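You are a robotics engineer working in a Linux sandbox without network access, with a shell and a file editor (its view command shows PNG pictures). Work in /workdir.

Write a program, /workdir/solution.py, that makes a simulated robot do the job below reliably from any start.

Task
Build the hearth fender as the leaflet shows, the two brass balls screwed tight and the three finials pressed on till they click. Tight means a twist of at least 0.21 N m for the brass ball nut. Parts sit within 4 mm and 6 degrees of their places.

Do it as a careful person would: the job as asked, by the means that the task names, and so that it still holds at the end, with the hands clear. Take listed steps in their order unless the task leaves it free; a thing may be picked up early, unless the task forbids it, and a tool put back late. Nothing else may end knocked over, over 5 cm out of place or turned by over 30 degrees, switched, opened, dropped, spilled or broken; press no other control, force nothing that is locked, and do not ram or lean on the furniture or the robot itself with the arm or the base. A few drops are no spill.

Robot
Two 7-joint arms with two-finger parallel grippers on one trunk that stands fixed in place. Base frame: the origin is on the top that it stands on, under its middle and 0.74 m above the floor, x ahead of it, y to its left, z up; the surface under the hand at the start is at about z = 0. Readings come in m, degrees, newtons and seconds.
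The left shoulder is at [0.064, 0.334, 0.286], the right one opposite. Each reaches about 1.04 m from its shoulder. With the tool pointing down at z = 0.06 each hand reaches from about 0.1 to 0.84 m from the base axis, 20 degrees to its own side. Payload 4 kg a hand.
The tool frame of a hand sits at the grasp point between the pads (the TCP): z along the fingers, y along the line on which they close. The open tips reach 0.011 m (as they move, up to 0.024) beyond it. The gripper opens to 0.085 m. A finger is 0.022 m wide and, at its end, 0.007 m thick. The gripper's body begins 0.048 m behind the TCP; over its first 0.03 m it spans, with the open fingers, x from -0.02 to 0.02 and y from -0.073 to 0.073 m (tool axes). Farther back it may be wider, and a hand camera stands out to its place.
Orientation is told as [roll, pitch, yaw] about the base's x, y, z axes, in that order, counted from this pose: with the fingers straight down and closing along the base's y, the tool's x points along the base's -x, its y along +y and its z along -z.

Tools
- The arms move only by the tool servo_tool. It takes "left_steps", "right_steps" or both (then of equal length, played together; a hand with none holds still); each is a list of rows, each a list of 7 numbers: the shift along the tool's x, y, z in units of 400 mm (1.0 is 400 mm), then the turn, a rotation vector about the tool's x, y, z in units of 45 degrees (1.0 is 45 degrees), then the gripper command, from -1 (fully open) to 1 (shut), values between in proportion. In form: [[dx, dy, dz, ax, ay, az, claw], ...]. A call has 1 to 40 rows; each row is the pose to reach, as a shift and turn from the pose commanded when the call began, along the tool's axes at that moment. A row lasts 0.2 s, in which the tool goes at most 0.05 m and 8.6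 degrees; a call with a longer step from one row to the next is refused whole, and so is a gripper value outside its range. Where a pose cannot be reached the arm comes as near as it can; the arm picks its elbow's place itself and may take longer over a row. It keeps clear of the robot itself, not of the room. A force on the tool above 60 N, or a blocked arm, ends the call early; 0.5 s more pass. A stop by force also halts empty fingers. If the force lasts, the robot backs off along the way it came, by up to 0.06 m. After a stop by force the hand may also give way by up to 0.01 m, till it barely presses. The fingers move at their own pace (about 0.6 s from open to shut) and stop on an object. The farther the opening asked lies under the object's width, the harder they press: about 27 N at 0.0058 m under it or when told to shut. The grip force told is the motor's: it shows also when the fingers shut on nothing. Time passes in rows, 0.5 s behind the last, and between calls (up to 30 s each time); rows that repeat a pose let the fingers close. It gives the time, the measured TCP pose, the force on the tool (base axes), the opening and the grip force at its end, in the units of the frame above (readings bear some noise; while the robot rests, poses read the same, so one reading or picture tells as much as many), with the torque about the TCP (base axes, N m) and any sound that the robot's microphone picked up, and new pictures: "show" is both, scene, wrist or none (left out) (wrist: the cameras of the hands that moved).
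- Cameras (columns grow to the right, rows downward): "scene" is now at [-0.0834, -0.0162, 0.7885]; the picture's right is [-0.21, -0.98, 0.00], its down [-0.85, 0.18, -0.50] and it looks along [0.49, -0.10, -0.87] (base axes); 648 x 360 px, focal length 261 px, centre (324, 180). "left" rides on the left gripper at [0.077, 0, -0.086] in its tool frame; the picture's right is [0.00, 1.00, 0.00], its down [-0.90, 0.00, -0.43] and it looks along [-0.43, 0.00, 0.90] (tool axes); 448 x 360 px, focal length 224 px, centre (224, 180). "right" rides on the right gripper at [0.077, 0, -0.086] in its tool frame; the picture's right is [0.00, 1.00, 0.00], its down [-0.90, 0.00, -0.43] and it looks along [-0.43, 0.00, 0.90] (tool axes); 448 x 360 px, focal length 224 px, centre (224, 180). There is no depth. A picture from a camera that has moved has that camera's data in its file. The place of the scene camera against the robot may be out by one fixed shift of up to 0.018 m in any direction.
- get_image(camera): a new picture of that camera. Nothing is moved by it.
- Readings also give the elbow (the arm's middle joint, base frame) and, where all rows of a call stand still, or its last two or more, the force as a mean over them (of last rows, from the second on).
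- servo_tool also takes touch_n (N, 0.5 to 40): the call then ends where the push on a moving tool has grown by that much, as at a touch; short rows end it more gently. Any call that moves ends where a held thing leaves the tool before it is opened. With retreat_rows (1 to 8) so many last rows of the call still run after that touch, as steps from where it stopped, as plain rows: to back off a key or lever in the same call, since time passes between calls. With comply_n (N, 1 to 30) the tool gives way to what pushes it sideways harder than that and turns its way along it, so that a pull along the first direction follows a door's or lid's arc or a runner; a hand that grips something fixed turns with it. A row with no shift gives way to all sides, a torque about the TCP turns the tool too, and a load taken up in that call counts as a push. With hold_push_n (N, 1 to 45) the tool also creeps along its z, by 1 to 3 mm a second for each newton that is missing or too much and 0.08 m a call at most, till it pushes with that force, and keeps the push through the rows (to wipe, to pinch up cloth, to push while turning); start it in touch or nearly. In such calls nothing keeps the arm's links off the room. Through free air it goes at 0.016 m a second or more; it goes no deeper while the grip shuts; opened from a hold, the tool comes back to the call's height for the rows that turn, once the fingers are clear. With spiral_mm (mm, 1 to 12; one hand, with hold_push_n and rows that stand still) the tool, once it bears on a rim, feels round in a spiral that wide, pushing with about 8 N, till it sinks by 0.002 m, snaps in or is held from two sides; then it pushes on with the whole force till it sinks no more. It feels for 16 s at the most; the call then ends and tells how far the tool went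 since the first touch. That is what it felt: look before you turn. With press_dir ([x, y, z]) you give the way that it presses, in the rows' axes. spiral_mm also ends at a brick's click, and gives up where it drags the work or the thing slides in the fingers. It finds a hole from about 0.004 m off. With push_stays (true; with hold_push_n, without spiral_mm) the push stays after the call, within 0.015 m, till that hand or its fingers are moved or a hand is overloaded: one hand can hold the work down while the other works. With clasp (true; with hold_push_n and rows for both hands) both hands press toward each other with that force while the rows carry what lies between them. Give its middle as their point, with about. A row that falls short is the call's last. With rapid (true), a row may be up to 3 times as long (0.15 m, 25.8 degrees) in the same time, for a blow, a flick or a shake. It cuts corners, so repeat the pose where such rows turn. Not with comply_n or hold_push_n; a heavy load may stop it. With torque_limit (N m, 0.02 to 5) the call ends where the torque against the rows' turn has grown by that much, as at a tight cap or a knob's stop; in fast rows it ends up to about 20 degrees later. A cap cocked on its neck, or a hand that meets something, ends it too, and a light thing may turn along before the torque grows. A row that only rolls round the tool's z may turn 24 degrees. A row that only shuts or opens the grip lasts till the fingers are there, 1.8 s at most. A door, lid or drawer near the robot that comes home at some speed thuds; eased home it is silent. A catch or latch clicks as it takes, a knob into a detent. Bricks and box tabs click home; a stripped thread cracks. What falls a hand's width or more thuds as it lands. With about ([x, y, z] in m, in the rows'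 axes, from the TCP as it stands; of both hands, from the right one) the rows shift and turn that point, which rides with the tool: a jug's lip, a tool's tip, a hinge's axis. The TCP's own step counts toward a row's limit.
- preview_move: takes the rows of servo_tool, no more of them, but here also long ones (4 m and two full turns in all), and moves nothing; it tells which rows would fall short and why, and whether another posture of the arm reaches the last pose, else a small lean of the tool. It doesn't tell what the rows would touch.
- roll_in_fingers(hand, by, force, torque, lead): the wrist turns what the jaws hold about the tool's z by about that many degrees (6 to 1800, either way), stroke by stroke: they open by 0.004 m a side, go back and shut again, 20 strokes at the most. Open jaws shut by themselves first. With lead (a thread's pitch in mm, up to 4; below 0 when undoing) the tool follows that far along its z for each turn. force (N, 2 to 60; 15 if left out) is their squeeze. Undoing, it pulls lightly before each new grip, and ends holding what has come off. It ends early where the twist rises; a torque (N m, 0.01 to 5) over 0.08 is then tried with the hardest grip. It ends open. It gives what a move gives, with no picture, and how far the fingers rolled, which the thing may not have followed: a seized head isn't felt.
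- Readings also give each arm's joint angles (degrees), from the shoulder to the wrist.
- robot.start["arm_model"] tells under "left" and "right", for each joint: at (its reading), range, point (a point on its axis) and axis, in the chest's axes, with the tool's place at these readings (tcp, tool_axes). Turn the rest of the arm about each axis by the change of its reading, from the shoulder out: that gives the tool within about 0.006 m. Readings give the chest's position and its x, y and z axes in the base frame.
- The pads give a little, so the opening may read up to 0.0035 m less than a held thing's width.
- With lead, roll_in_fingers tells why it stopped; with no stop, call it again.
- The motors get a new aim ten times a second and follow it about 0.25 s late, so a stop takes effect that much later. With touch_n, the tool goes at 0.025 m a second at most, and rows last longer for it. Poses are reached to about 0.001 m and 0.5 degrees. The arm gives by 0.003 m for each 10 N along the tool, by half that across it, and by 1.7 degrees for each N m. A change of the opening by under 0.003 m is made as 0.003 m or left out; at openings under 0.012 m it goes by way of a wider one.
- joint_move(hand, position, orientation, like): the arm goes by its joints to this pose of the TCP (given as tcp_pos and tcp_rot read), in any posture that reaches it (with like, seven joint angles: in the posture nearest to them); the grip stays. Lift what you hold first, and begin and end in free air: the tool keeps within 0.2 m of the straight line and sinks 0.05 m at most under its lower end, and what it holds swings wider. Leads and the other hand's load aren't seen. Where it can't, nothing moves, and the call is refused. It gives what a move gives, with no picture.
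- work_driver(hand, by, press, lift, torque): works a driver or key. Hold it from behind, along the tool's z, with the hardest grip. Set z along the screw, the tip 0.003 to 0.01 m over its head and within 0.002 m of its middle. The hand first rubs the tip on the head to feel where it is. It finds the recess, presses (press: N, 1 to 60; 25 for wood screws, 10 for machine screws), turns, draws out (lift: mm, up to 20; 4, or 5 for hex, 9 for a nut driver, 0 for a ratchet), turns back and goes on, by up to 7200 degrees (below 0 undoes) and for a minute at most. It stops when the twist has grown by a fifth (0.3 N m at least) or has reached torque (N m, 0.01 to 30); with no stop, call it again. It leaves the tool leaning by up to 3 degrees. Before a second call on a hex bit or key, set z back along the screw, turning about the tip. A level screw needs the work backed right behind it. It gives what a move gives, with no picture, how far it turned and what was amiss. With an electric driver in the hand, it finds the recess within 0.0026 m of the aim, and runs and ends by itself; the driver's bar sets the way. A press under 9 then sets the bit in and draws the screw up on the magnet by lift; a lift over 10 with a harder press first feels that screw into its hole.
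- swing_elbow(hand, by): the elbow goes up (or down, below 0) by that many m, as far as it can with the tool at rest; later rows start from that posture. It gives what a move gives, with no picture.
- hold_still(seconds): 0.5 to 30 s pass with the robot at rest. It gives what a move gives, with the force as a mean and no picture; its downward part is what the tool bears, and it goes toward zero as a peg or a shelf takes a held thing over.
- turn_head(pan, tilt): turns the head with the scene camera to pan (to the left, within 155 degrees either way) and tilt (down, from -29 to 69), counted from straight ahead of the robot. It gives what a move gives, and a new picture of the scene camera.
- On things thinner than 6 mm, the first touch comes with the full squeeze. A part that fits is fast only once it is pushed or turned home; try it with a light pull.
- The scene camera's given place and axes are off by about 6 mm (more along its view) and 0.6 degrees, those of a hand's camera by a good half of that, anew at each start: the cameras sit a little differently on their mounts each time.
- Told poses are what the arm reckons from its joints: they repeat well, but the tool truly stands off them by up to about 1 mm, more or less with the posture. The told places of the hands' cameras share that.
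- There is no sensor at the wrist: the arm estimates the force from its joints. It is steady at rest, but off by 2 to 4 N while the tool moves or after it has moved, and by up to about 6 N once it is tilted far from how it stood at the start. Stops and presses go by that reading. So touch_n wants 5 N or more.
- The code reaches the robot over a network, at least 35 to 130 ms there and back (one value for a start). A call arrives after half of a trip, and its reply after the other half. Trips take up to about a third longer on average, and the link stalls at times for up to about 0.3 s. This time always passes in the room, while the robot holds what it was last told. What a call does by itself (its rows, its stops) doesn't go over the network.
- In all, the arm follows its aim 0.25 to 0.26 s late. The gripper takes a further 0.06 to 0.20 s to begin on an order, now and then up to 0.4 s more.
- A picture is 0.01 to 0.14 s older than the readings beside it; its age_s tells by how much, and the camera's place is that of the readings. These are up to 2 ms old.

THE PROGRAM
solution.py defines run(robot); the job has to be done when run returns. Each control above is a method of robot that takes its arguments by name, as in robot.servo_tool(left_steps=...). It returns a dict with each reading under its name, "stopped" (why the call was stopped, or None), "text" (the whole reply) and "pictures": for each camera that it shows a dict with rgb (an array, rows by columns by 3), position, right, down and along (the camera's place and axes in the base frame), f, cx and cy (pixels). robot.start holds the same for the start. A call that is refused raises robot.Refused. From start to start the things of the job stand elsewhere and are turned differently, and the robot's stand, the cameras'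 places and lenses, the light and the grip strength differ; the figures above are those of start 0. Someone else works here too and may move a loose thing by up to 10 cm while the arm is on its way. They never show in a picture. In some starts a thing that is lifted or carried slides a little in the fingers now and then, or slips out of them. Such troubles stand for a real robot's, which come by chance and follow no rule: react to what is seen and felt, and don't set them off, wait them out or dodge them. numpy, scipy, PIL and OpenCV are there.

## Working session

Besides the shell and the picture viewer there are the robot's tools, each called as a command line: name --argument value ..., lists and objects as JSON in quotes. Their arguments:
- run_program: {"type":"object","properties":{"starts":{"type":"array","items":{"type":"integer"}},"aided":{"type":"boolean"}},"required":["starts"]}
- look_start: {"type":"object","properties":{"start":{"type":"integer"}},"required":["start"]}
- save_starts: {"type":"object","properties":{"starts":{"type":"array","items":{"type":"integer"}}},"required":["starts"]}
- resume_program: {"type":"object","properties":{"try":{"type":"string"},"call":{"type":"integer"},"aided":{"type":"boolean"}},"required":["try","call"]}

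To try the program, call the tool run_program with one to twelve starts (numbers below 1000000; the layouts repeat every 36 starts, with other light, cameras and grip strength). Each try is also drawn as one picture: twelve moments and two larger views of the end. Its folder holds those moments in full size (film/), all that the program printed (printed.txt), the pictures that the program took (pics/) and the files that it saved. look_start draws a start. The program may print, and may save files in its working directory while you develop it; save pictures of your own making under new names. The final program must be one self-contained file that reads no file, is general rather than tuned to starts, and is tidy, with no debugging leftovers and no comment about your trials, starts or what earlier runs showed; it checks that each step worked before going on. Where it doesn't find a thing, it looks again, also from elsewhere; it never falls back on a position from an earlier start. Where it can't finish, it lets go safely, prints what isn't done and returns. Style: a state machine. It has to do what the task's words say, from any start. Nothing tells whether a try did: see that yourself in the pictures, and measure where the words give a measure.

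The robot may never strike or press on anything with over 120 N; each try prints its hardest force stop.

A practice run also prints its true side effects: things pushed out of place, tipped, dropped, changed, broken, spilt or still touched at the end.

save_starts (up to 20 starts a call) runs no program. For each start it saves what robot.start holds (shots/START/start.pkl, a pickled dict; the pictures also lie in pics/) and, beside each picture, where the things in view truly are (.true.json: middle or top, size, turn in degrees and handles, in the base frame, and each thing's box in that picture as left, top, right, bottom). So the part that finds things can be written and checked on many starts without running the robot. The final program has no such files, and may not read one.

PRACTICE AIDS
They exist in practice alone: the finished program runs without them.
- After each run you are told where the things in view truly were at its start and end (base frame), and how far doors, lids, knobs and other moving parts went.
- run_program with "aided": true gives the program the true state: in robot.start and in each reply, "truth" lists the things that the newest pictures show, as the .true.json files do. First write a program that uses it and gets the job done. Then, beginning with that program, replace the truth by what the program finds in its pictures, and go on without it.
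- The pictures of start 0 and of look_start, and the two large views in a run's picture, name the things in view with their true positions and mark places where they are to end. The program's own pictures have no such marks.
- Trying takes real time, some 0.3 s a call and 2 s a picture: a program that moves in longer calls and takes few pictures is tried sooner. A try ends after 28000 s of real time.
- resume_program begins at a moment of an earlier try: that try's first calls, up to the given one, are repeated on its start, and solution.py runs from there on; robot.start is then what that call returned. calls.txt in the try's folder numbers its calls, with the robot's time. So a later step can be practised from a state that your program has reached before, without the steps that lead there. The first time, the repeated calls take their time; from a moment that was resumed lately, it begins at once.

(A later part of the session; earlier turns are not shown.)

```bash
cd /workdir; rm -rf runs/026*/pics; for r in 218 226 227; do echo "--- $r"; grep -n "PLANT\|ASKEW\|RETRIEVED\|SETBACK\|== shove\|  move \|^    bud" runs/026_start$r/log.txt | cut -c1-170 | tail -32; done
```

```text
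--- 218
96:    bud finial [0.561, -0.666, 0.012] z[0.69, 0.72, 0.02] 0.98
97:    bud finial [0.169, -0.289, 0.012] z[-0.26, -0.97, 0.02] 0.99
98:    bud finial [0.46, -0.759, 0.012] z[-0.75, -0.66, 0.02] 0.98
124:PLANT none beam
125:PLANT corner askew False 24 [ 0.361 -0.257  0.025]
170:PLANT none rack
172:  move bud finial [0.462, -0.76, 0.012] z[-0.75, -0.66, 0.02] 0.72 right to slot 13 cost 3.8 grip [-0.014, 0.0, 0.029] lean 44 open 0.048
173:RETRIEVED [ 0.462 -0.76   0.012]
175:  move bud finial [0.168, -0.29, 0.012] z[-0.26, -0.97, 0.02] 0.96 left to slot 13 cost 8.4 grip [-0.019, 0.005, 0.018] lean 15 open 0.048
176:RETRIEVED [ 0.168 -0.29   0.012]
178:  move bud finial [0.348, -0.256, 0.017] z[0.93, -0.06, 0.35] 0.58 left to slot 13 cost 9.0 grip [-0.018, -0.005, 0.019] lean 25 open 0.048
179:RETRIEVED [ 0.348 -0.256  0.017]
180:ALL RETRIEVED 3
--- 226
90:    bud finial [0.076, 0.108, 0.012] z[-0.62, 0.79, 0.02] 0.99
91:    bud finial [0.108, -0.095, 0.012] z[-0.96, 0.29, 0.02] 0.99
92:    bud finial [0.365, -0.058, 0.012] z[0.09, -1.0, 0.02] 0.98
122:PLANT beam askew True 43 [0.32  0.157 0.016]
166:PLANT corner askew False 24 [0.339 0.242 0.025]
179:!! SETBACK the fingers did not shut on the bud finial
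212:    bud finial [0.363, -0.058, 0.012] z[0.1, -0.99, 0.02] 0.64
213:    bud finial [0.318, 0.165, 0.011] z[0.18, 0.95, -0.24] 0.76
214:    bud finial [0.078, -0.046, 0.011] z[-0.82, 0.53, -0.24] 0.95
239:PLANT none rack
241:  move bud finial [0.365, -0.058, 0.012] z[0.08, -1.0, 0.02] 0.97 right to slot 13 cost 3.9 grip [-0.014, 0.0, 0.029] lean 44 open 0.048
242:RETRIEVED [ 0.365 -0.058  0.012]
244:  move bud finial [0.078, -0.046, 0.011] z[-0.79, 0.56, -0.24] 0.99 left to [0.44, -0.018, 0.016] cost 2.0 grip [-0.014, 0.0, 0.011] lean 11 open 0.048
245:ASKEW False 24 rel [-0.24   0.259  0.011]
293:  move bud finial [0.448, -0.001, 0.011] z[0.49, 0.84, -0.24] 0.96 left to slot 13 cost 4.9 grip [-0.017, 0.0, 0.024] lean 39 open 0.048
294:RETRIEVED [ 0.448 -0.001  0.011]
296:  move bud finial [0.318, 0.165, 0.011] z[0.16, 0.96, -0.24] 0.85 right to [0.39, 0.043, 0.016] cost 4.5 grip [-0.015, 0.006, 0.017] lean 25 open 0.066
297:ASKEW True 42 rel [-0.012  0.034  0.011]
306:!! SETBACK the bud finial is not where it was
339:    bud finial [0.365, -0.058, 0.012] z[0.08, -1.0, 0.02] 0.97
340:    bud finial [0.318, 0.162, 0.011] z[0.18, 0.95, -0.24] 0.98
341:    bud finial [0.448, -0.001, 0.011] z[0.49, 0.84, -0.24] 0.96
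358:  move bud finial [0.318, 0.165, 0.011] z[0.19, 0.95, -0.24] 0.89 right to [0.39, 0.043, 0.016] cost 5.0 grip [-0.015, 0.006, 0.017] lean 25 open 0.066
359:ASKEW True 42 rel [-0.013  0.033  0.011]
374:!! SETBACK the bud finial has slipped out
407:    bud finial [0.365, -0.058, 0.012] z[0.08, -1.0, 0.02] 0.97
408:    bud finial [0.448, -0.001, 0.011] z[0.49, 0.84, -0.24] 0.96
409:    bud finial [0.325, 0.179, 0.011] z[0.31, 0.92, -0.24] 0.98
425:== shove cpu 248 real 1083
--- 227
110:    bud finial [0.175, -0.689, 0.011] z[-0.34, 0.91, -0.24] 0.96
111:    bud finial [0.34, -0.734, 0.011] z[0.88, 0.42, -0.24] 0.97
112:    bud finial [0.427, -0.605, 0.012] z[-0.99, 0.17, 0.02] 0.94
134:PLANT none beam
135:PLANT corner askew False 24 [ 0.279 -0.291  0.025]
178:PLANT none rack
180:  move bud finial [0.339, -0.734, 0.012] z[0.87, 0.49, 0.02] 0.88 right to slot 13 cost 3.7 grip [-0.014, 0.0, 0.029] lean 44 open 0.048
181:RETRIEVED [ 0.339 -0.734  0.012]
183:  move bud finial [0.427, -0.604, 0.012] z[-0.98, 0.18, 0.02] 0.89 right to slot 13 cost 4.1 grip [-0.016, 0.0, 0.025] lean 24 open 0.048
184:RETRIEVED [ 0.427 -0.604  0.012]
186:== shove cpu 263 real 756
229:    bud finial [0.339, -0.731, 0.012] z[0.94, 0.35, 0.02] 0.92
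230:    bud finial [0.427, -0.6, 0.012] z[-0.99, 0.14, 0.02] 0.97
231:    bud finial [0.281, -0.242, 0.011] z[0.97, -0.04, -0.24] 0.99
249:  move bud finial [0.281, -0.241, 0.011] z[0.97, -0.05, -0.24] 0.93 left to [0.12, -0.125, 0.016] cost 2.3 grip [-0.014, 0.0, 0.011] lean 11 open 0.048
250:ASKEW False 24 rel [ 0.017 -0.06   0.011]
299:  move bud finial [0.101, -0.126, 0.011] z[-0.97, -0.0, -0.24] 0.98 left to slot 13 cost 4.8 grip [-0.014, 0.0, 0.028] lean 59 open 0.048
300:RETRIEVED [ 0.101 -0.126  0.011]
301:ALL RETRIEVED 3
```

```bash
cd /workdir && grep -n "PLANT\|ASKEW\|RETRIEVED\|SETBACK\|== shove\|  move " runs/026_start223/log.txt | cut -c1-170
```

```text
125:PLANT beam askew True 43 [0.329 0.085 0.016]
175:PLANT corner askew False 24 [0.341 0.13  0.025]
221:PLANT none rack
223:  move bud finial [0.231, -0.091, 0.012] z[0.67, -0.75, 0.02] 0.88 right to slot 13 cost 3.8 grip [-0.014, -0.0, 0.029] lean 44 open 0.048
224:RETRIEVED [ 0.231 -0.091  0.012]
226:  move bud finial [0.326, 0.077, 0.011] z[-0.21, -0.95, -0.24] 0.85 right to [0.365, -0.157, 0.016] cost 6.1 grip [-0.014, -0.009, 0.017] lean 40 open 0.0500000000000
227:ASKEW True 42 rel [0.012 0.034 0.011]
247:!! SETBACK the bud finial has slipped out
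304:  move bud finial [0.331, 0.052, 0.011] z[-0.13, -0.96, -0.24] 0.87 right to [0.395, -0.175, 0.016] cost 4.9 grip [-0.015, -0.008, 0.017] lean 35 open 0.066
305:ASKEW True 42 rel [-0.013  0.032  0.011]
320:!! SETBACK the bud finial has slipped out
376:  move bud finial [0.333, 0.036, 0.011] z[-0.08, -0.97, -0.24] 0.86 right to [0.365, -0.157, 0.016] cost 5.5 grip [-0.014, -0.009, 0.017] lean 40 open 0.066
377:ASKEW True 42 rel [-0.03   0.031  0.011]
390:!! SETBACK the bud finial has slipped out
447:== shove cpu 345 real 1321
506:  move bud finial [0.292, 0.085, 0.011] z[-0.94, 0.24, -0.24] 0.94 right to slot 13 cost 4.8 grip [-0.016, 0.0, 0.026] lean 49 open 0.048
507:RETRIEVED [0.292 0.085 0.011]
509:== shove cpu 376 real 1484
570:== shove cpu 416 real 1630
625:  move bud finial [0.337, 0.107, 0.011] z[0.01, -0.97, -0.24] 0.85 right to [0.215, 0.018, 0.016] cost 5.9 grip [-0.014, -0.009, 0.017] lean 40 open 0.056000000000000
626:ASKEW True 42 rel [0.046 0.028 0.011]
638:!! SETBACK the fingers met something at the bud finial
687:== shove cpu 484 real 1879
778:  move bud finial [0.397, -0.009, 0.033] z[-0.03, 0.93, -0.37] 0.20 right to [0.395, -0.15, 0.016] cost 6.1 grip [-0.01, -0.009, 0.017] lean 40 open 0.066
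779:ASKEW True 42 rel [-0.074 -0.03   0.033]
790:!! SETBACK the fingers did not shut on the bud finial
837:  move bud finial [0.397, -0.009, 0.033] z[-0.03, 0.93, -0.37] 0.23 right to [0.395, -0.15, 0.016] cost 6.1 grip [-0.01, -0.009, 0.017] lean 40 open 0.066
838:ASKEW True 42 rel [-0.074 -0.03   0.033]
849:!! SETBACK the fingers did not shut on the bud finial
896:  move bud finial [0.397, -0.009, 0.033] z[-0.03, 0.93, -0.37] 0.22 right to [0.395, -0.15, 0.016] cost 6.1 grip [-0.01, -0.009, 0.017] lean 40 open 0.066
897:ASKEW True 42 rel [-0.075 -0.03   0.033]
908:!! SETBACK the fingers did not shut on the bud finial
```

```bash
cd /workdir && sed -n '225,248p;304,321p' runs/026_start223/log.txt | cut -c1-210; sed -n '358,375p' runs/026_start226/log.txt | cut -c1-210;  sed -n '122,160p' runs/026_start226/log.txt | cut -c1-170 | grep -v joint
```

```text
== choose cpu 207 real 792
  move bud finial [0.326, 0.077, 0.011] z[-0.21, -0.95, -0.24] 0.85 right to [0.365, -0.157, 0.016] cost 6.1 grip [-0.014, -0.009, 0.017] lean 40 open 0.05000000000000001
ASKEW True 42 rel [0.012 0.034 0.011]
== approach cpu 237 real 821
  #174 servo r t516 [0.4315, -0.2493, 0.8532] [32.6, 76.6, -147.2] F [3.2, -1.1, 2.7] g 0.0499  
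  #175 joint l t519 [0.4576, 0.1128, 0.27] [27.3, -12.3, -121.0] F [-0.7, -0.1, 0.6] g 0.0851  
  #176 joint l t521 [0.5349, 0.1529, 0.4592] [41.5, 15.6, -138.1] F [-0.2, 0.0, 2.3] g 0.0851  
  #177 joint l t523 [0.5259, 0.2177, 0.6669] [38.9, 50.4, -148.0] F [-1.3, 0.9, 3.3] g 0.0851  
  #178 joint l t524 [0.4315, 0.2496, 0.8531] [-34.4, 76.4, 145.4] F [-2.2, 0.3, 3.0] g 0.0851  
  #179 joint r t529 [0.4924, -0.0455, 0.4993] [-18.9, 33.9, 161.7] F [-0.8, -2.0, 1.3] g 0.0499  
  #180 joint r t532 [0.2738, 0.0884, 0.2293] [0.0, 39.8, 167.4] F [2.4, -0.4, 1.6] g 0.0499  
  #181 joint r t534 [0.2731, 0.0885, 0.0783] [0.2, 40.1, 167.8] F [0.1, 1.5, 2.6] g 0.0499  
  #182 servo r t535 [0.2741, 0.0885, 0.0796] [0.1, 40.0, 167.8] F [0.1, 1.2, 2.3] g 0.0499  
  #184 pic right
  pre bud finial [0.326, 0.076, 0.011] z[-0.2, -0.95, -0.24] 0.85 support 0.68 like [0.89, 0.0] moved [-0.3, 0.0, 0.5] [-0.2, 0.2, -72.2] err [-1.0, 0.3, 1.0] 
== grip cpu 238 real 865
  #185 servo r t537 [0.2887, 0.0835, 0.0605] [-0.4, 39.9, 167.4] F [0.6, -0.3, 1.0] g 0.0499  
  #186 servo r t540 [0.3166, 0.0789, 0.0274] [-0.3, 40.1, 167.6] F [-1.0, -2.9, 7.5] g 0.0499 {'touch_n': 10} 
  #187 servo r t540 [0.3168, 0.0791, 0.0269] [-0.5, 40.1, 167.5] F [-1.7, -3.2, 9.6] g 0.0504  
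  #188 servo r t543 [0.3101, 0.0821, 0.0314] [0.4, 40.3, 168.3] F [-12.1, -1.0, 20.2] g 0.02  
== lift cpu 238 real 874
  #189 servo r t544 [0.3175, 0.0778, 0.0463] [0.2, 40.0, 168.0] F [1.1, -0.2, 2.0] g 0.0 {'touch_n': 18} stopped in row 6 (right hand): the held thing left the tool; the commanded pose is now the measured one
!! SETBACK the bud finial has slipped out
PRINT Setback: the bud finial has slipped out
  move bud finial [0.331, 0.052, 0.011] z[-0.13, -0.96, -0.24] 0.87 right to [0.395, -0.175, 0.016] cost 4.9 grip [-0.015, -0.008, 0.017] lean 35 open 0.066
ASKEW True 42 rel [-0.013  0.032  0.011]
== approach cpu 276 real 1010
  #217 servo r t657 [0.2553, 0.0088, 0.0854] [-0.1, 31.5, -150.0] F [0.1, -1.2, 0.0] g 0.0664  
  #218 joint r t661 [0.2147, 0.1015, 0.1667] [-1.6, 37.6, -169.9] F [2.0, -0.8, 0.1] g 0.0664  
  #219 joint r t663 [0.2838, 0.0581, 0.0837] [0.0, 35.0, 172.3] F [1.5, -0.8, 0.1] g 0.0664  
  #220 servo r t664 [0.2824, 0.0581, 0.0829] [0.1, 35.0, 172.5] F [1.9, -1.6, 0.3] g 0.0664  
  #222 pic right
  pre bud finial [0.331, 0.052, 0.011] z[-0.15, -0.96, -0.24] 0.87 support 0.6 like [0.9, 0.01] moved [0.0, 0.5, 0.2] [1.3, -0.1, -5.7] err [-1.0, 0.7, 1.0] 
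== grip cpu 276 real 1039
  #223 servo r t665 [0.2984, 0.0567, 0.0626] [-0.2, 34.4, 171.3] F [1.9, -2.9, 1.1] g 0.0664  
  #224 servo r t668 [0.3224, 0.0532, 0.0266] [0.2, 34.8, 171.4] F [0.4, -0.3, 2.2] g 0.0664 {'touch_n': 10} 
  #225 servo r t669 [0.3223, 0.0533, 0.0264] [0.0, 34.8, 171.2] F [-1.7, 0.6, 2.3] g 0.0664  
  #226 servo r t671 [0.3182, 0.0576, 0.0341] [-0.5, 34.8, 171.1] F [-10.8, 0.9, 19.0] g 0.0253  
== lift cpu 276 real 1047
  #227 servo r t672 [0.3235, 0.0525, 0.0538] [-0.3, 34.9, 171.1] F [1.2, -0.6, 1.2] g 0.0 {'touch_n': 18} stopped in row 6 (right hand): the held thing left the tool; the commanded pose is now the measured one
!! SETBACK the bud finial has slipped out
PRINT Setback: the bud finial has slipped out
  move bud finial [0.318, 0.165, 0.011] z[0.19, 0.95, -0.24] 0.89 right to [0.39, 0.043, 0.016] cost 5.0 grip [-0.015, 0.006, 0.017] lean 25 open 0.066
ASKEW True 42 rel [-0.013  0.033  0.011]
== approach cpu 230 real 964
  #235 servo r t658 [0.2287, 0.162, 0.0852] [0.0, 31.6, 180.0] F [-1.2, -0.4, 1.6] g 0.0659  
  #236 joint r t669 [0.2505, 0.0987, 0.1695] [0.1, -25.2, -11.9] F [1.0, -3.2, 1.5] g 0.0659  
  #237 joint r t671 [0.2834, 0.1711, 0.0896] [-0.1, -25.2, -9.2] F [0.0, -1.7, 1.7] g 0.0659  
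  #238 joint r t672 [0.2831, 0.1719, 0.0899] [0.0, -25.2, -11.5] F [-0.6, -2.9, 0.9] g 0.0659  
  #239 servo r t672 [0.2832, 0.1718, 0.0899] [0.0, -25.2, -11.4] F [-0.6, -2.9, 1.0] g 0.0659  
  #241 pic right
  pre bud finial [0.318, 0.165, 0.011] z[0.23, 0.94, -0.24] 0.89 support 0.64 like [0.96, 0.27] moved [-0.1, 1.1, 0.3] [2.1, 0.0, 0.4] err [-2.4, -1.0, 1.0] 
== grip cpu 232 real 996
  #242 servo r t674 [0.2928, 0.1706, 0.0665] [-0.1, -25.2, -13.6] F [-3.4, -2.9, -0.1] g 0.0659  
  #243 servo r t676 [0.3119, 0.1666, 0.0261] [-0.1, -25.2, -13.6] F [-0.2, -2.6, 1.4] g 0.0659 {'touch_n': 10} 
  #244 servo r t678 [0.3116, 0.1687, 0.0322] [0.7, -25.6, -13.9] F [-2.6, -2.2, 9.4] g 0.0319  
== lift cpu 232 real 1003
  #245 servo r t679 [0.3116, 0.1669, 0.0509] [0.2, -25.4, -13.5] F [-2.6, 0.2, 0.0] g 0.0 {'touch_n': 18} stopped in row 6 (right hand): the held thing left the tool; the commanded pose is now the measured one
!! SETBACK the bud finial has slipped out
PRINT Setback: the bud finial has slipped out
PLANT beam askew True 43 [0.32  0.157 0.016]
== approach cpu 127 real 477
  #99 servo r t298 [0.3387, -0.0429, 0.1242] [0.0, -33.4, -30.1] F [-0.6, -0.8, -0.4] g 0.0672  
  #102 servo r t305 [0.1467, 0.1241, 0.0634] [-13.8, 57.3, -2.8] F [-0.8, 0.1, -3.0] g 0.0672  
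  #104 pic right
  pre bud finial [0.077, 0.108, 0.012] z[-0.62, 0.79, 0.02] 0.93 support 0.44 like [0.96, 0.0] moved [0.0, -0.9, 0.4] [-0.1, 0.0, -0.0] err [-0.9, -0.1, 0.1] 
== grip cpu 128 real 491
  #105 servo r t306 [0.1275, 0.1187, 0.051] [-13.8, 57.3, -2.4] F [-0.4, -0.3, -1.1] g 0.0672  
  #106 servo r t309 [0.0903, 0.1111, 0.0269] [-13.8, 57.2, -2.4] F [0.3, 1.7, -3.1] g 0.0672 {'touch_n': 10} 
  #107 servo r t310 [0.0907, 0.1117, 0.0281] [-13.6, 57.3, -2.3] F [0.5, 1.4, 1.0] g 0.0265  
== lift cpu 128 real 497
  #108 servo r t314 [0.091, 0.1117, 0.0817] [-13.7, 57.2, -2.3] F [-0.5, -0.1, -3.0] g 0.0208 {'touch_n': 18} 
== bring cpu 128 real 502
  #111 servo r t321 [0.3106, 0.1763, 0.0827] [12.2, -15.4, -23.0] F [-1.0, -0.6, -0.5] g 0.0208  
  put lean 20 cost 1.4
== set_down cpu 128 real 516
  #114 servo r t323 [0.2108, 0.1762, 0.0828] [12.2, -15.4, -23.0] F [-1.2, -2.1, -0.6] g 0.0208  
  #115 pic right
  TRUE side bud finial in tool [5.5, 0.6, 13.7] tilt 160 believed 104 gap 0.0208
  load mid [-0.0, -0.0, -0.0] rot [0.0, 0.0, -0.0] err [0.3, -3.9, 14.3]
  #116 servo r t325 [0.3105, 0.1764, 0.0825] [12.5, -15.3, -23.2] F [-1.4, -2.9, 0.3] g 0.0208  
  #117 servo r t328 [0.3101, 0.1768, 0.0511] [12.6, -15.0, -23.2] F [-1.7, -2.0, 0.5] g 0.0208 {'touch_n': 7} stopped in row 11 (right hand): TOUCH
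== release cpu 128 real 527
  #118 servo r t330 [0.3102, 0.1768, 0.0511] [12.6, -14.9, -23.2] F [-1.0, -1.4, -0.6] g 0.0592  
  #119 servo r t333 [0.2885, 0.1698, 0.1246] [12.6, -14.9, -23.2] F [-0.2, -2.3, 1.7] g 0.0592 {'touch_n': 15} 
== verify cpu 128 real 533
  #120 pic right
  #121 servo r t335 [0.2875, 0.1692, 0.1247] [12.6, -14.9, -23.2] F [-0.5, -2.8, 1.9] g 0.0853  
  #123 pic right
== look_again cpu 129 real 544
== study cpu 129 real 544
  #125 pic right
```

```bash
cd /workdir && sed -n '447,910p' runs/026_start223/log.txt | grep -v "joint\| pic \|^    \(coll\|twis\|knuc\|chan\|brass\|forg\|bar b\|ring b\|leaf\|clut\)" | cut -c1-190 | head -120
```

```text
== shove cpu 345 real 1321
  #290 servo r t897 [0.2469, 0.007, 0.0853] [-0.2, 31.6, 179.7] F [2.7, -1.2, 0.9] g 0.0  
  #293 servo r t911 [0.3035, 0.1531, 0.0864] [13.7, -20.3, -34.9] F [0.9, -2.3, 2.4] g 0.0  
  #295 servo r t914 [0.324, 0.1522, 0.0407] [13.7, -20.3, -34.9] F [0.3, 0.2, 2.9] g 0.0 {'touch_n': 10} 
  #296 servo r t918 [0.2928, 0.097, 0.0413] [13.2, -20.3, -34.3] F [1.6, -0.9, 0.9] g 0.0 {'touch_n': 10} 
  #297 servo r t921 [0.272, 0.0974, 0.0873] [13.1, -20.3, -34.3] F [1.6, -0.1, -0.6] g 0.0 {'touch_n': 15} 
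== look_again cpu 350 real 1381
  #298 servo r t923 [0.2721, 0.0977, 0.0874] [13.2, -20.2, -34.4] F [1.5, 0.0, -0.7] g 0.0851  
    fender base [0.366, 0.065, 0.023] z[0.0, 0.0, 1.0] 0.84
    bud finial [0.232, -0.086, 0.012] z[-0.79, 0.61, 0.02] 0.85
    bud finial [0.334, 0.006, 0.012] z[-0.32, -0.95, 0.02] 0.96
    bud finial [0.292, 0.085, 0.011] z[-0.95, 0.21, -0.24] 0.99
== choose cpu 357 real 1412
== study cpu 357 real 1412
== look_again cpu 360 real 1468
== choose cpu 360 real 1468
  move bud finial [0.292, 0.085, 0.011] z[-0.94, 0.24, -0.24] 0.94 right to slot 13 cost 4.8 grip [-0.016, 0.0, 0.026] lean 49 open 0.048
RETRIEVED [0.292 0.085 0.011]
== choose cpu 363 real 1471
== shove cpu 376 real 1484
  #322 servo l t1020 [0.4315, 0.2494, 0.8528] [-34.2, 76.5, 145.6] F [-2.4, -0.2, 3.0] g 0.0  
  #329 servo l t1038 [0.3049, -0.0235, 0.0851] [0.3, -23.9, 0.0] F [-0.7, -0.5, 1.9] g 0.0  
  #331 servo l t1041 [0.3244, -0.0237, 0.0393] [0.0, -24.3, -0.3] F [0.0, -0.4, 0.8] g 0.0 {'touch_n': 10} 
  #332 servo l t1045 [0.3248, 0.0419, 0.0393] [-0.2, -24.3, 0.1] F [-0.7, -0.5, 1.2] g 0.0 {'touch_n': 10} 
  #333 servo l t1048 [0.3045, 0.0424, 0.0851] [-0.1, -24.3, 0.2] F [0.5, 0.8, 1.2] g 0.0 {'touch_n': 15} 
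== look_again cpu 396 real 1559
  #334 servo l t1050 [0.3046, 0.0421, 0.0851] [-0.1, -24.3, 0.2] F [0.4, 0.7, 1.2] g 0.0847  
    fender base [0.366, 0.062, 0.023] z[0.0, 0.0, 1.0] 0.89
    bud finial [0.232, -0.093, 0.012] z[0.67, -0.74, 0.02] 0.89
    bud finial [0.292, 0.082, 0.011] z[-0.95, 0.22, -0.24] 0.97
    bud finial [0.338, 0.055, 0.011] z[-0.11, -0.96, -0.24] 0.98
== choose cpu 404 real 1588
== study cpu 404 real 1588
== look_again cpu 406 real 1621
== choose cpu 406 real 1621
== shove cpu 416 real 1630
  #356 servo l t1137 [0.2488, 0.0545, 0.0851] [0.2, 31.5, 179.9] F [-0.6, -1.0, 1.5] g 0.0  
  #359 servo l t1152 [0.306, 0.0221, 0.0782] [0.1, -24.3, 0.0] F [0.2, 0.2, 0.8] g 0.0  
  #361 servo l t1156 [0.327, 0.0217, 0.0319] [0.1, -24.3, 0.0] F [-0.3, 0.1, 0.9] g 0.0 {'touch_n': 10} 
  #362 servo l t1160 [0.3265, 0.087, 0.0331] [0.0, -24.3, 0.0] F [-0.2, -0.6, 2.1] g 0.0 {'touch_n': 10} 
  #363 servo l t1162 [0.3056, 0.0874, 0.0787] [-0.2, -23.8, 0.0] F [-0.7, -0.1, 0.4] g 0.0 {'touch_n': 15} 
== look_again cpu 437 real 1696
  #364 servo l t1165 [0.3058, 0.0877, 0.0783] [-0.1, -23.8, 0.0] F [-0.6, -0.1, 0.3] g 0.0847  
    fender base [0.366, 0.062, 0.023] z[0.0, 0.0, 1.0] 0.83
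    bud finial [0.231, -0.093, 0.012] z[0.67, -0.74, 0.02] 0.86
    bud finial [0.292, 0.082, 0.011] z[-0.94, 0.23, -0.24] 0.98
    bud finial [0.337, 0.108, 0.011] z[-0.08, -0.97, -0.24] 0.93
== choose cpu 444 real 1726
== study cpu 444 real 1726
== look_again cpu 446 real 1757
== choose cpu 446 real 1757
  move bud finial [0.337, 0.107, 0.011] z[0.01, -0.97, -0.24] 0.85 right to [0.215, 0.018, 0.016] cost 5.9 grip [-0.014, -0.009, 0.017] lean 40 open 0.05600000000000001
ASKEW True 42 rel [0.046 0.028 0.011]
== approach cpu 464 real 1774
  #384 servo r t1236 [0.3078, 0.1082, 0.1232] [0.0, -33.6, 0.1] F [-1.8, -2.3, 0.0] g 0.0563  
  #388 servo r t1251 [0.2829, 0.107, 0.0791] [0.1, 39.7, -179.4] F [1.9, -0.1, 1.8] g 0.0563  
  pre bud finial [0.337, 0.108, 0.011] z[-0.01, -0.97, -0.24] 0.85 support 0.64 like [0.94, 0.01] moved [0.1, 0.5, -0.3] [1.0, 0.0, 0.9] err [-0.7, -0.4, 1.0] 
== grip cpu 464 real 1804
  #391 servo r t1252 [0.2997, 0.1075, 0.0599] [0.1, 39.6, -179.9] F [2.8, 1.5, 1.3] g 0.0563  
  #392 servo r t1255 [0.3241, 0.1101, 0.0337] [-1.1, 40.0, 178.8] F [1.6, -1.7, 2.0] g 0.0563 {'touch_n': 10} stopped in row 10 (right hand): TOUCH
!! SETBACK the fingers met something at the bud finial
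PRINT Setback: the fingers met something at the bud finial
== recover cpu 464 real 1808
  #393 servo r t1256 [0.3231, 0.1102, 0.0334] [-1.0, 40.0, 178.8] F [1.3, -1.6, 0.3] g 0.0664  
  #394 servo r t1259 [0.2851, 0.1099, 0.0797] [-1.1, 40.0, 178.8] F [0.3, -0.5, -0.6] g 0.0664 {'touch_n': 15} 
== look_again cpu 464 real 1812
  #395 servo r t1261 [0.2852, 0.1098, 0.0793] [-1.0, 40.0, 178.8] F [0.3, -0.5, -0.6] g 0.0851  
    fender base [0.366, 0.064, 0.023] z[0.0, 0.0, 1.0] 0.87
    bud finial [0.233, -0.09, 0.012] z[0.67, -0.74, 0.02] 0.93
    bud finial [0.292, 0.085, 0.011] z[-0.95, 0.22, -0.24] 0.99
    bud finial [0.339, 0.109, 0.011] z[-0.14, -0.96, -0.24] 0.98
== choose cpu 472 real 1840
== study cpu 472 real 1840
== look_again cpu 474 real 1869
== choose cpu 474 real 1869
== shove cpu 484 real 1879
  #412 servo r t1334 [0.2619, 0.0649, 0.0853] [0.1, 31.5, -149.8] F [1.1, -1.6, 0.6] g 0.0  
  #416 servo r t1350 [0.3068, 0.1417, 0.0856] [0.3, -24.0, 0.2] F [0.3, -0.4, -0.4] g 0.0  
  #418 servo r t1353 [0.3277, 0.1419, 0.0401] [0.2, -24.0, -0.3] F [0.2, -1.3, -0.9] g 0.0 {'touch_n': 10} 
  #419 servo r t1357 [0.3274, 0.0742, 0.041] [-0.1, -24.5, 0.0] F [-0.3, -0.3, 1.3] g 0.0 {'touch_n': 10} 
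  #420 servo r t1360 [0.3061, 0.0742, 0.0861] [-0.1, -24.6, 0.0] F [1.4, -1.3, -0.5] g 0.0 {'touch_n': 15} 
== look_again cpu 498 real 1942
  #421 servo r t1362 [0.306, 0.0743, 0.0853] [-0.2, -24.5, 0.0] F [1.5, -1.4, -0.7] g 0.0851  
    fender base [0.367, 0.065, 0.023] z[0.0, 0.0, 1.0] 0.81
    bud finial [0.233, -0.089, 0.012] z[0.68, -0.73, 0.02] 0.88
    bud finial [0.292, 0.084, 0.011] z[-0.95, 0.2, -0.24] 0.98
    bud finial [0.397, -0.009, 0.033] z[-0.03, 0.93, -0.37] 0.64
== choose cpu 513 real 1977
== study cpu 513 real 1977
== look_again cpu 514 real 2008
    fender base [0.366, 0.065, 0.023] z[0.0, 0.0, 1.0] 0.76
    bud finial [0.231, -0.084, 0.012] z[-0.77, 0.64, 0.02] 0.89
    bud finial [0.293, 0.084, 0.011] z[-0.96, 0.17, -0.24] 0.98
    bud finial [0.397, -0.009, 0.033] z[-0.03, 0.93, -0.37] 0.24
== choose cpu 521 real 2035
== study cpu 521 real 2035
== look_again cpu 522 real 2063
== choose cpu 522 real 2063
  move bud finial [0.397, -0.009, 0.033] z[-0.03, 0.93, -0.37] 0.20 right to [0.395, -0.15, 0.016] cost 6.1 grip [-0.01, -0.009, 0.017] lean 40 open 0.066
ASKEW True 42 rel [-0.074 -0.03   0.033]
== approach cpu 558 real 2098
  #451 servo r t1483 [0.4863, -0.0085, 0.1072] [0.2, 31.6, 0.2] F [-0.1, 0.2, -1.1] g 0.066  
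  #453 servo r t1485 [0.4515, -0.0071, 0.0971] [-0.4, 39.9, 1.0] F [0.9, 0.4, 0.2] g 0.066  
  pre bud finial [0.397, -0.009, 0.033] z[-0.03, 0.93, -0.37] 0.20 support 0.52 like [0.34, 0.14] moved [0.0, 0.0, 0.0] [-0.0, 0.0, 5.2] err [58.4, -57.6, 22.8] 
== grip cpu 558 real 2126
  #456 servo r t1487 [0.4355, -0.0075, 0.0776] [0.0, 40.3, 1.8] F [1.2, 0.1, -0.2] g 0.066  
  #457 servo r t1489 [0.4065, -0.0079, 0.0435] [0.0, 39.9, 1.3] F [1.9, -1.2, 1.5] g 0.066 {'touch_n': 10} 
  #458 servo r t1491 [0.4069, -0.0078, 0.0439] [0.0, 39.8, 1.3] F [1.3, -1.5, 0.2] g 0.0  
!! SETBACK the fingers did not shut on the bud finial
PRINT Setback: the fingers did not shut on the bud finial
== recover cpu 558 real 2132
  #459 servo r t1492 [0.407, -0.0079, 0.0439] [0.0, 39.8, 1.3] F [1.9, -1.8, 0.0] g 0.0099  
  #460 servo r t1495 [0.445, -0.0069, 0.0898] [0.0, 39.8, 1.3] F [-0.2, -0.3, -1.8] g 0.0099 {'touch_n': 15} 
== look_again cpu 558 real 2136
  #461 servo r t1498 [0.4451, -0.007, 0.0898] [0.0, 39.8, 1.3] F [-0.4, -0.3, -1.8] g 0.0847  
    fender base [0.366, 0.065, 0.023] z[0.0, 0.0, 1.0] 0.85
    bud finial [0.231, -0.084, 0.012] z[-0.77, 0.64, 0.02] 0.89
    bud finial [0.293, 0.084, 0.011] z[-0.95, 0.19, -0.24] 0.97
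    bud finial [0.397, -0.009, 0.033] z[-0.03, 0.93, -0.37] 0.20
== choose cpu 564 real 2166
```

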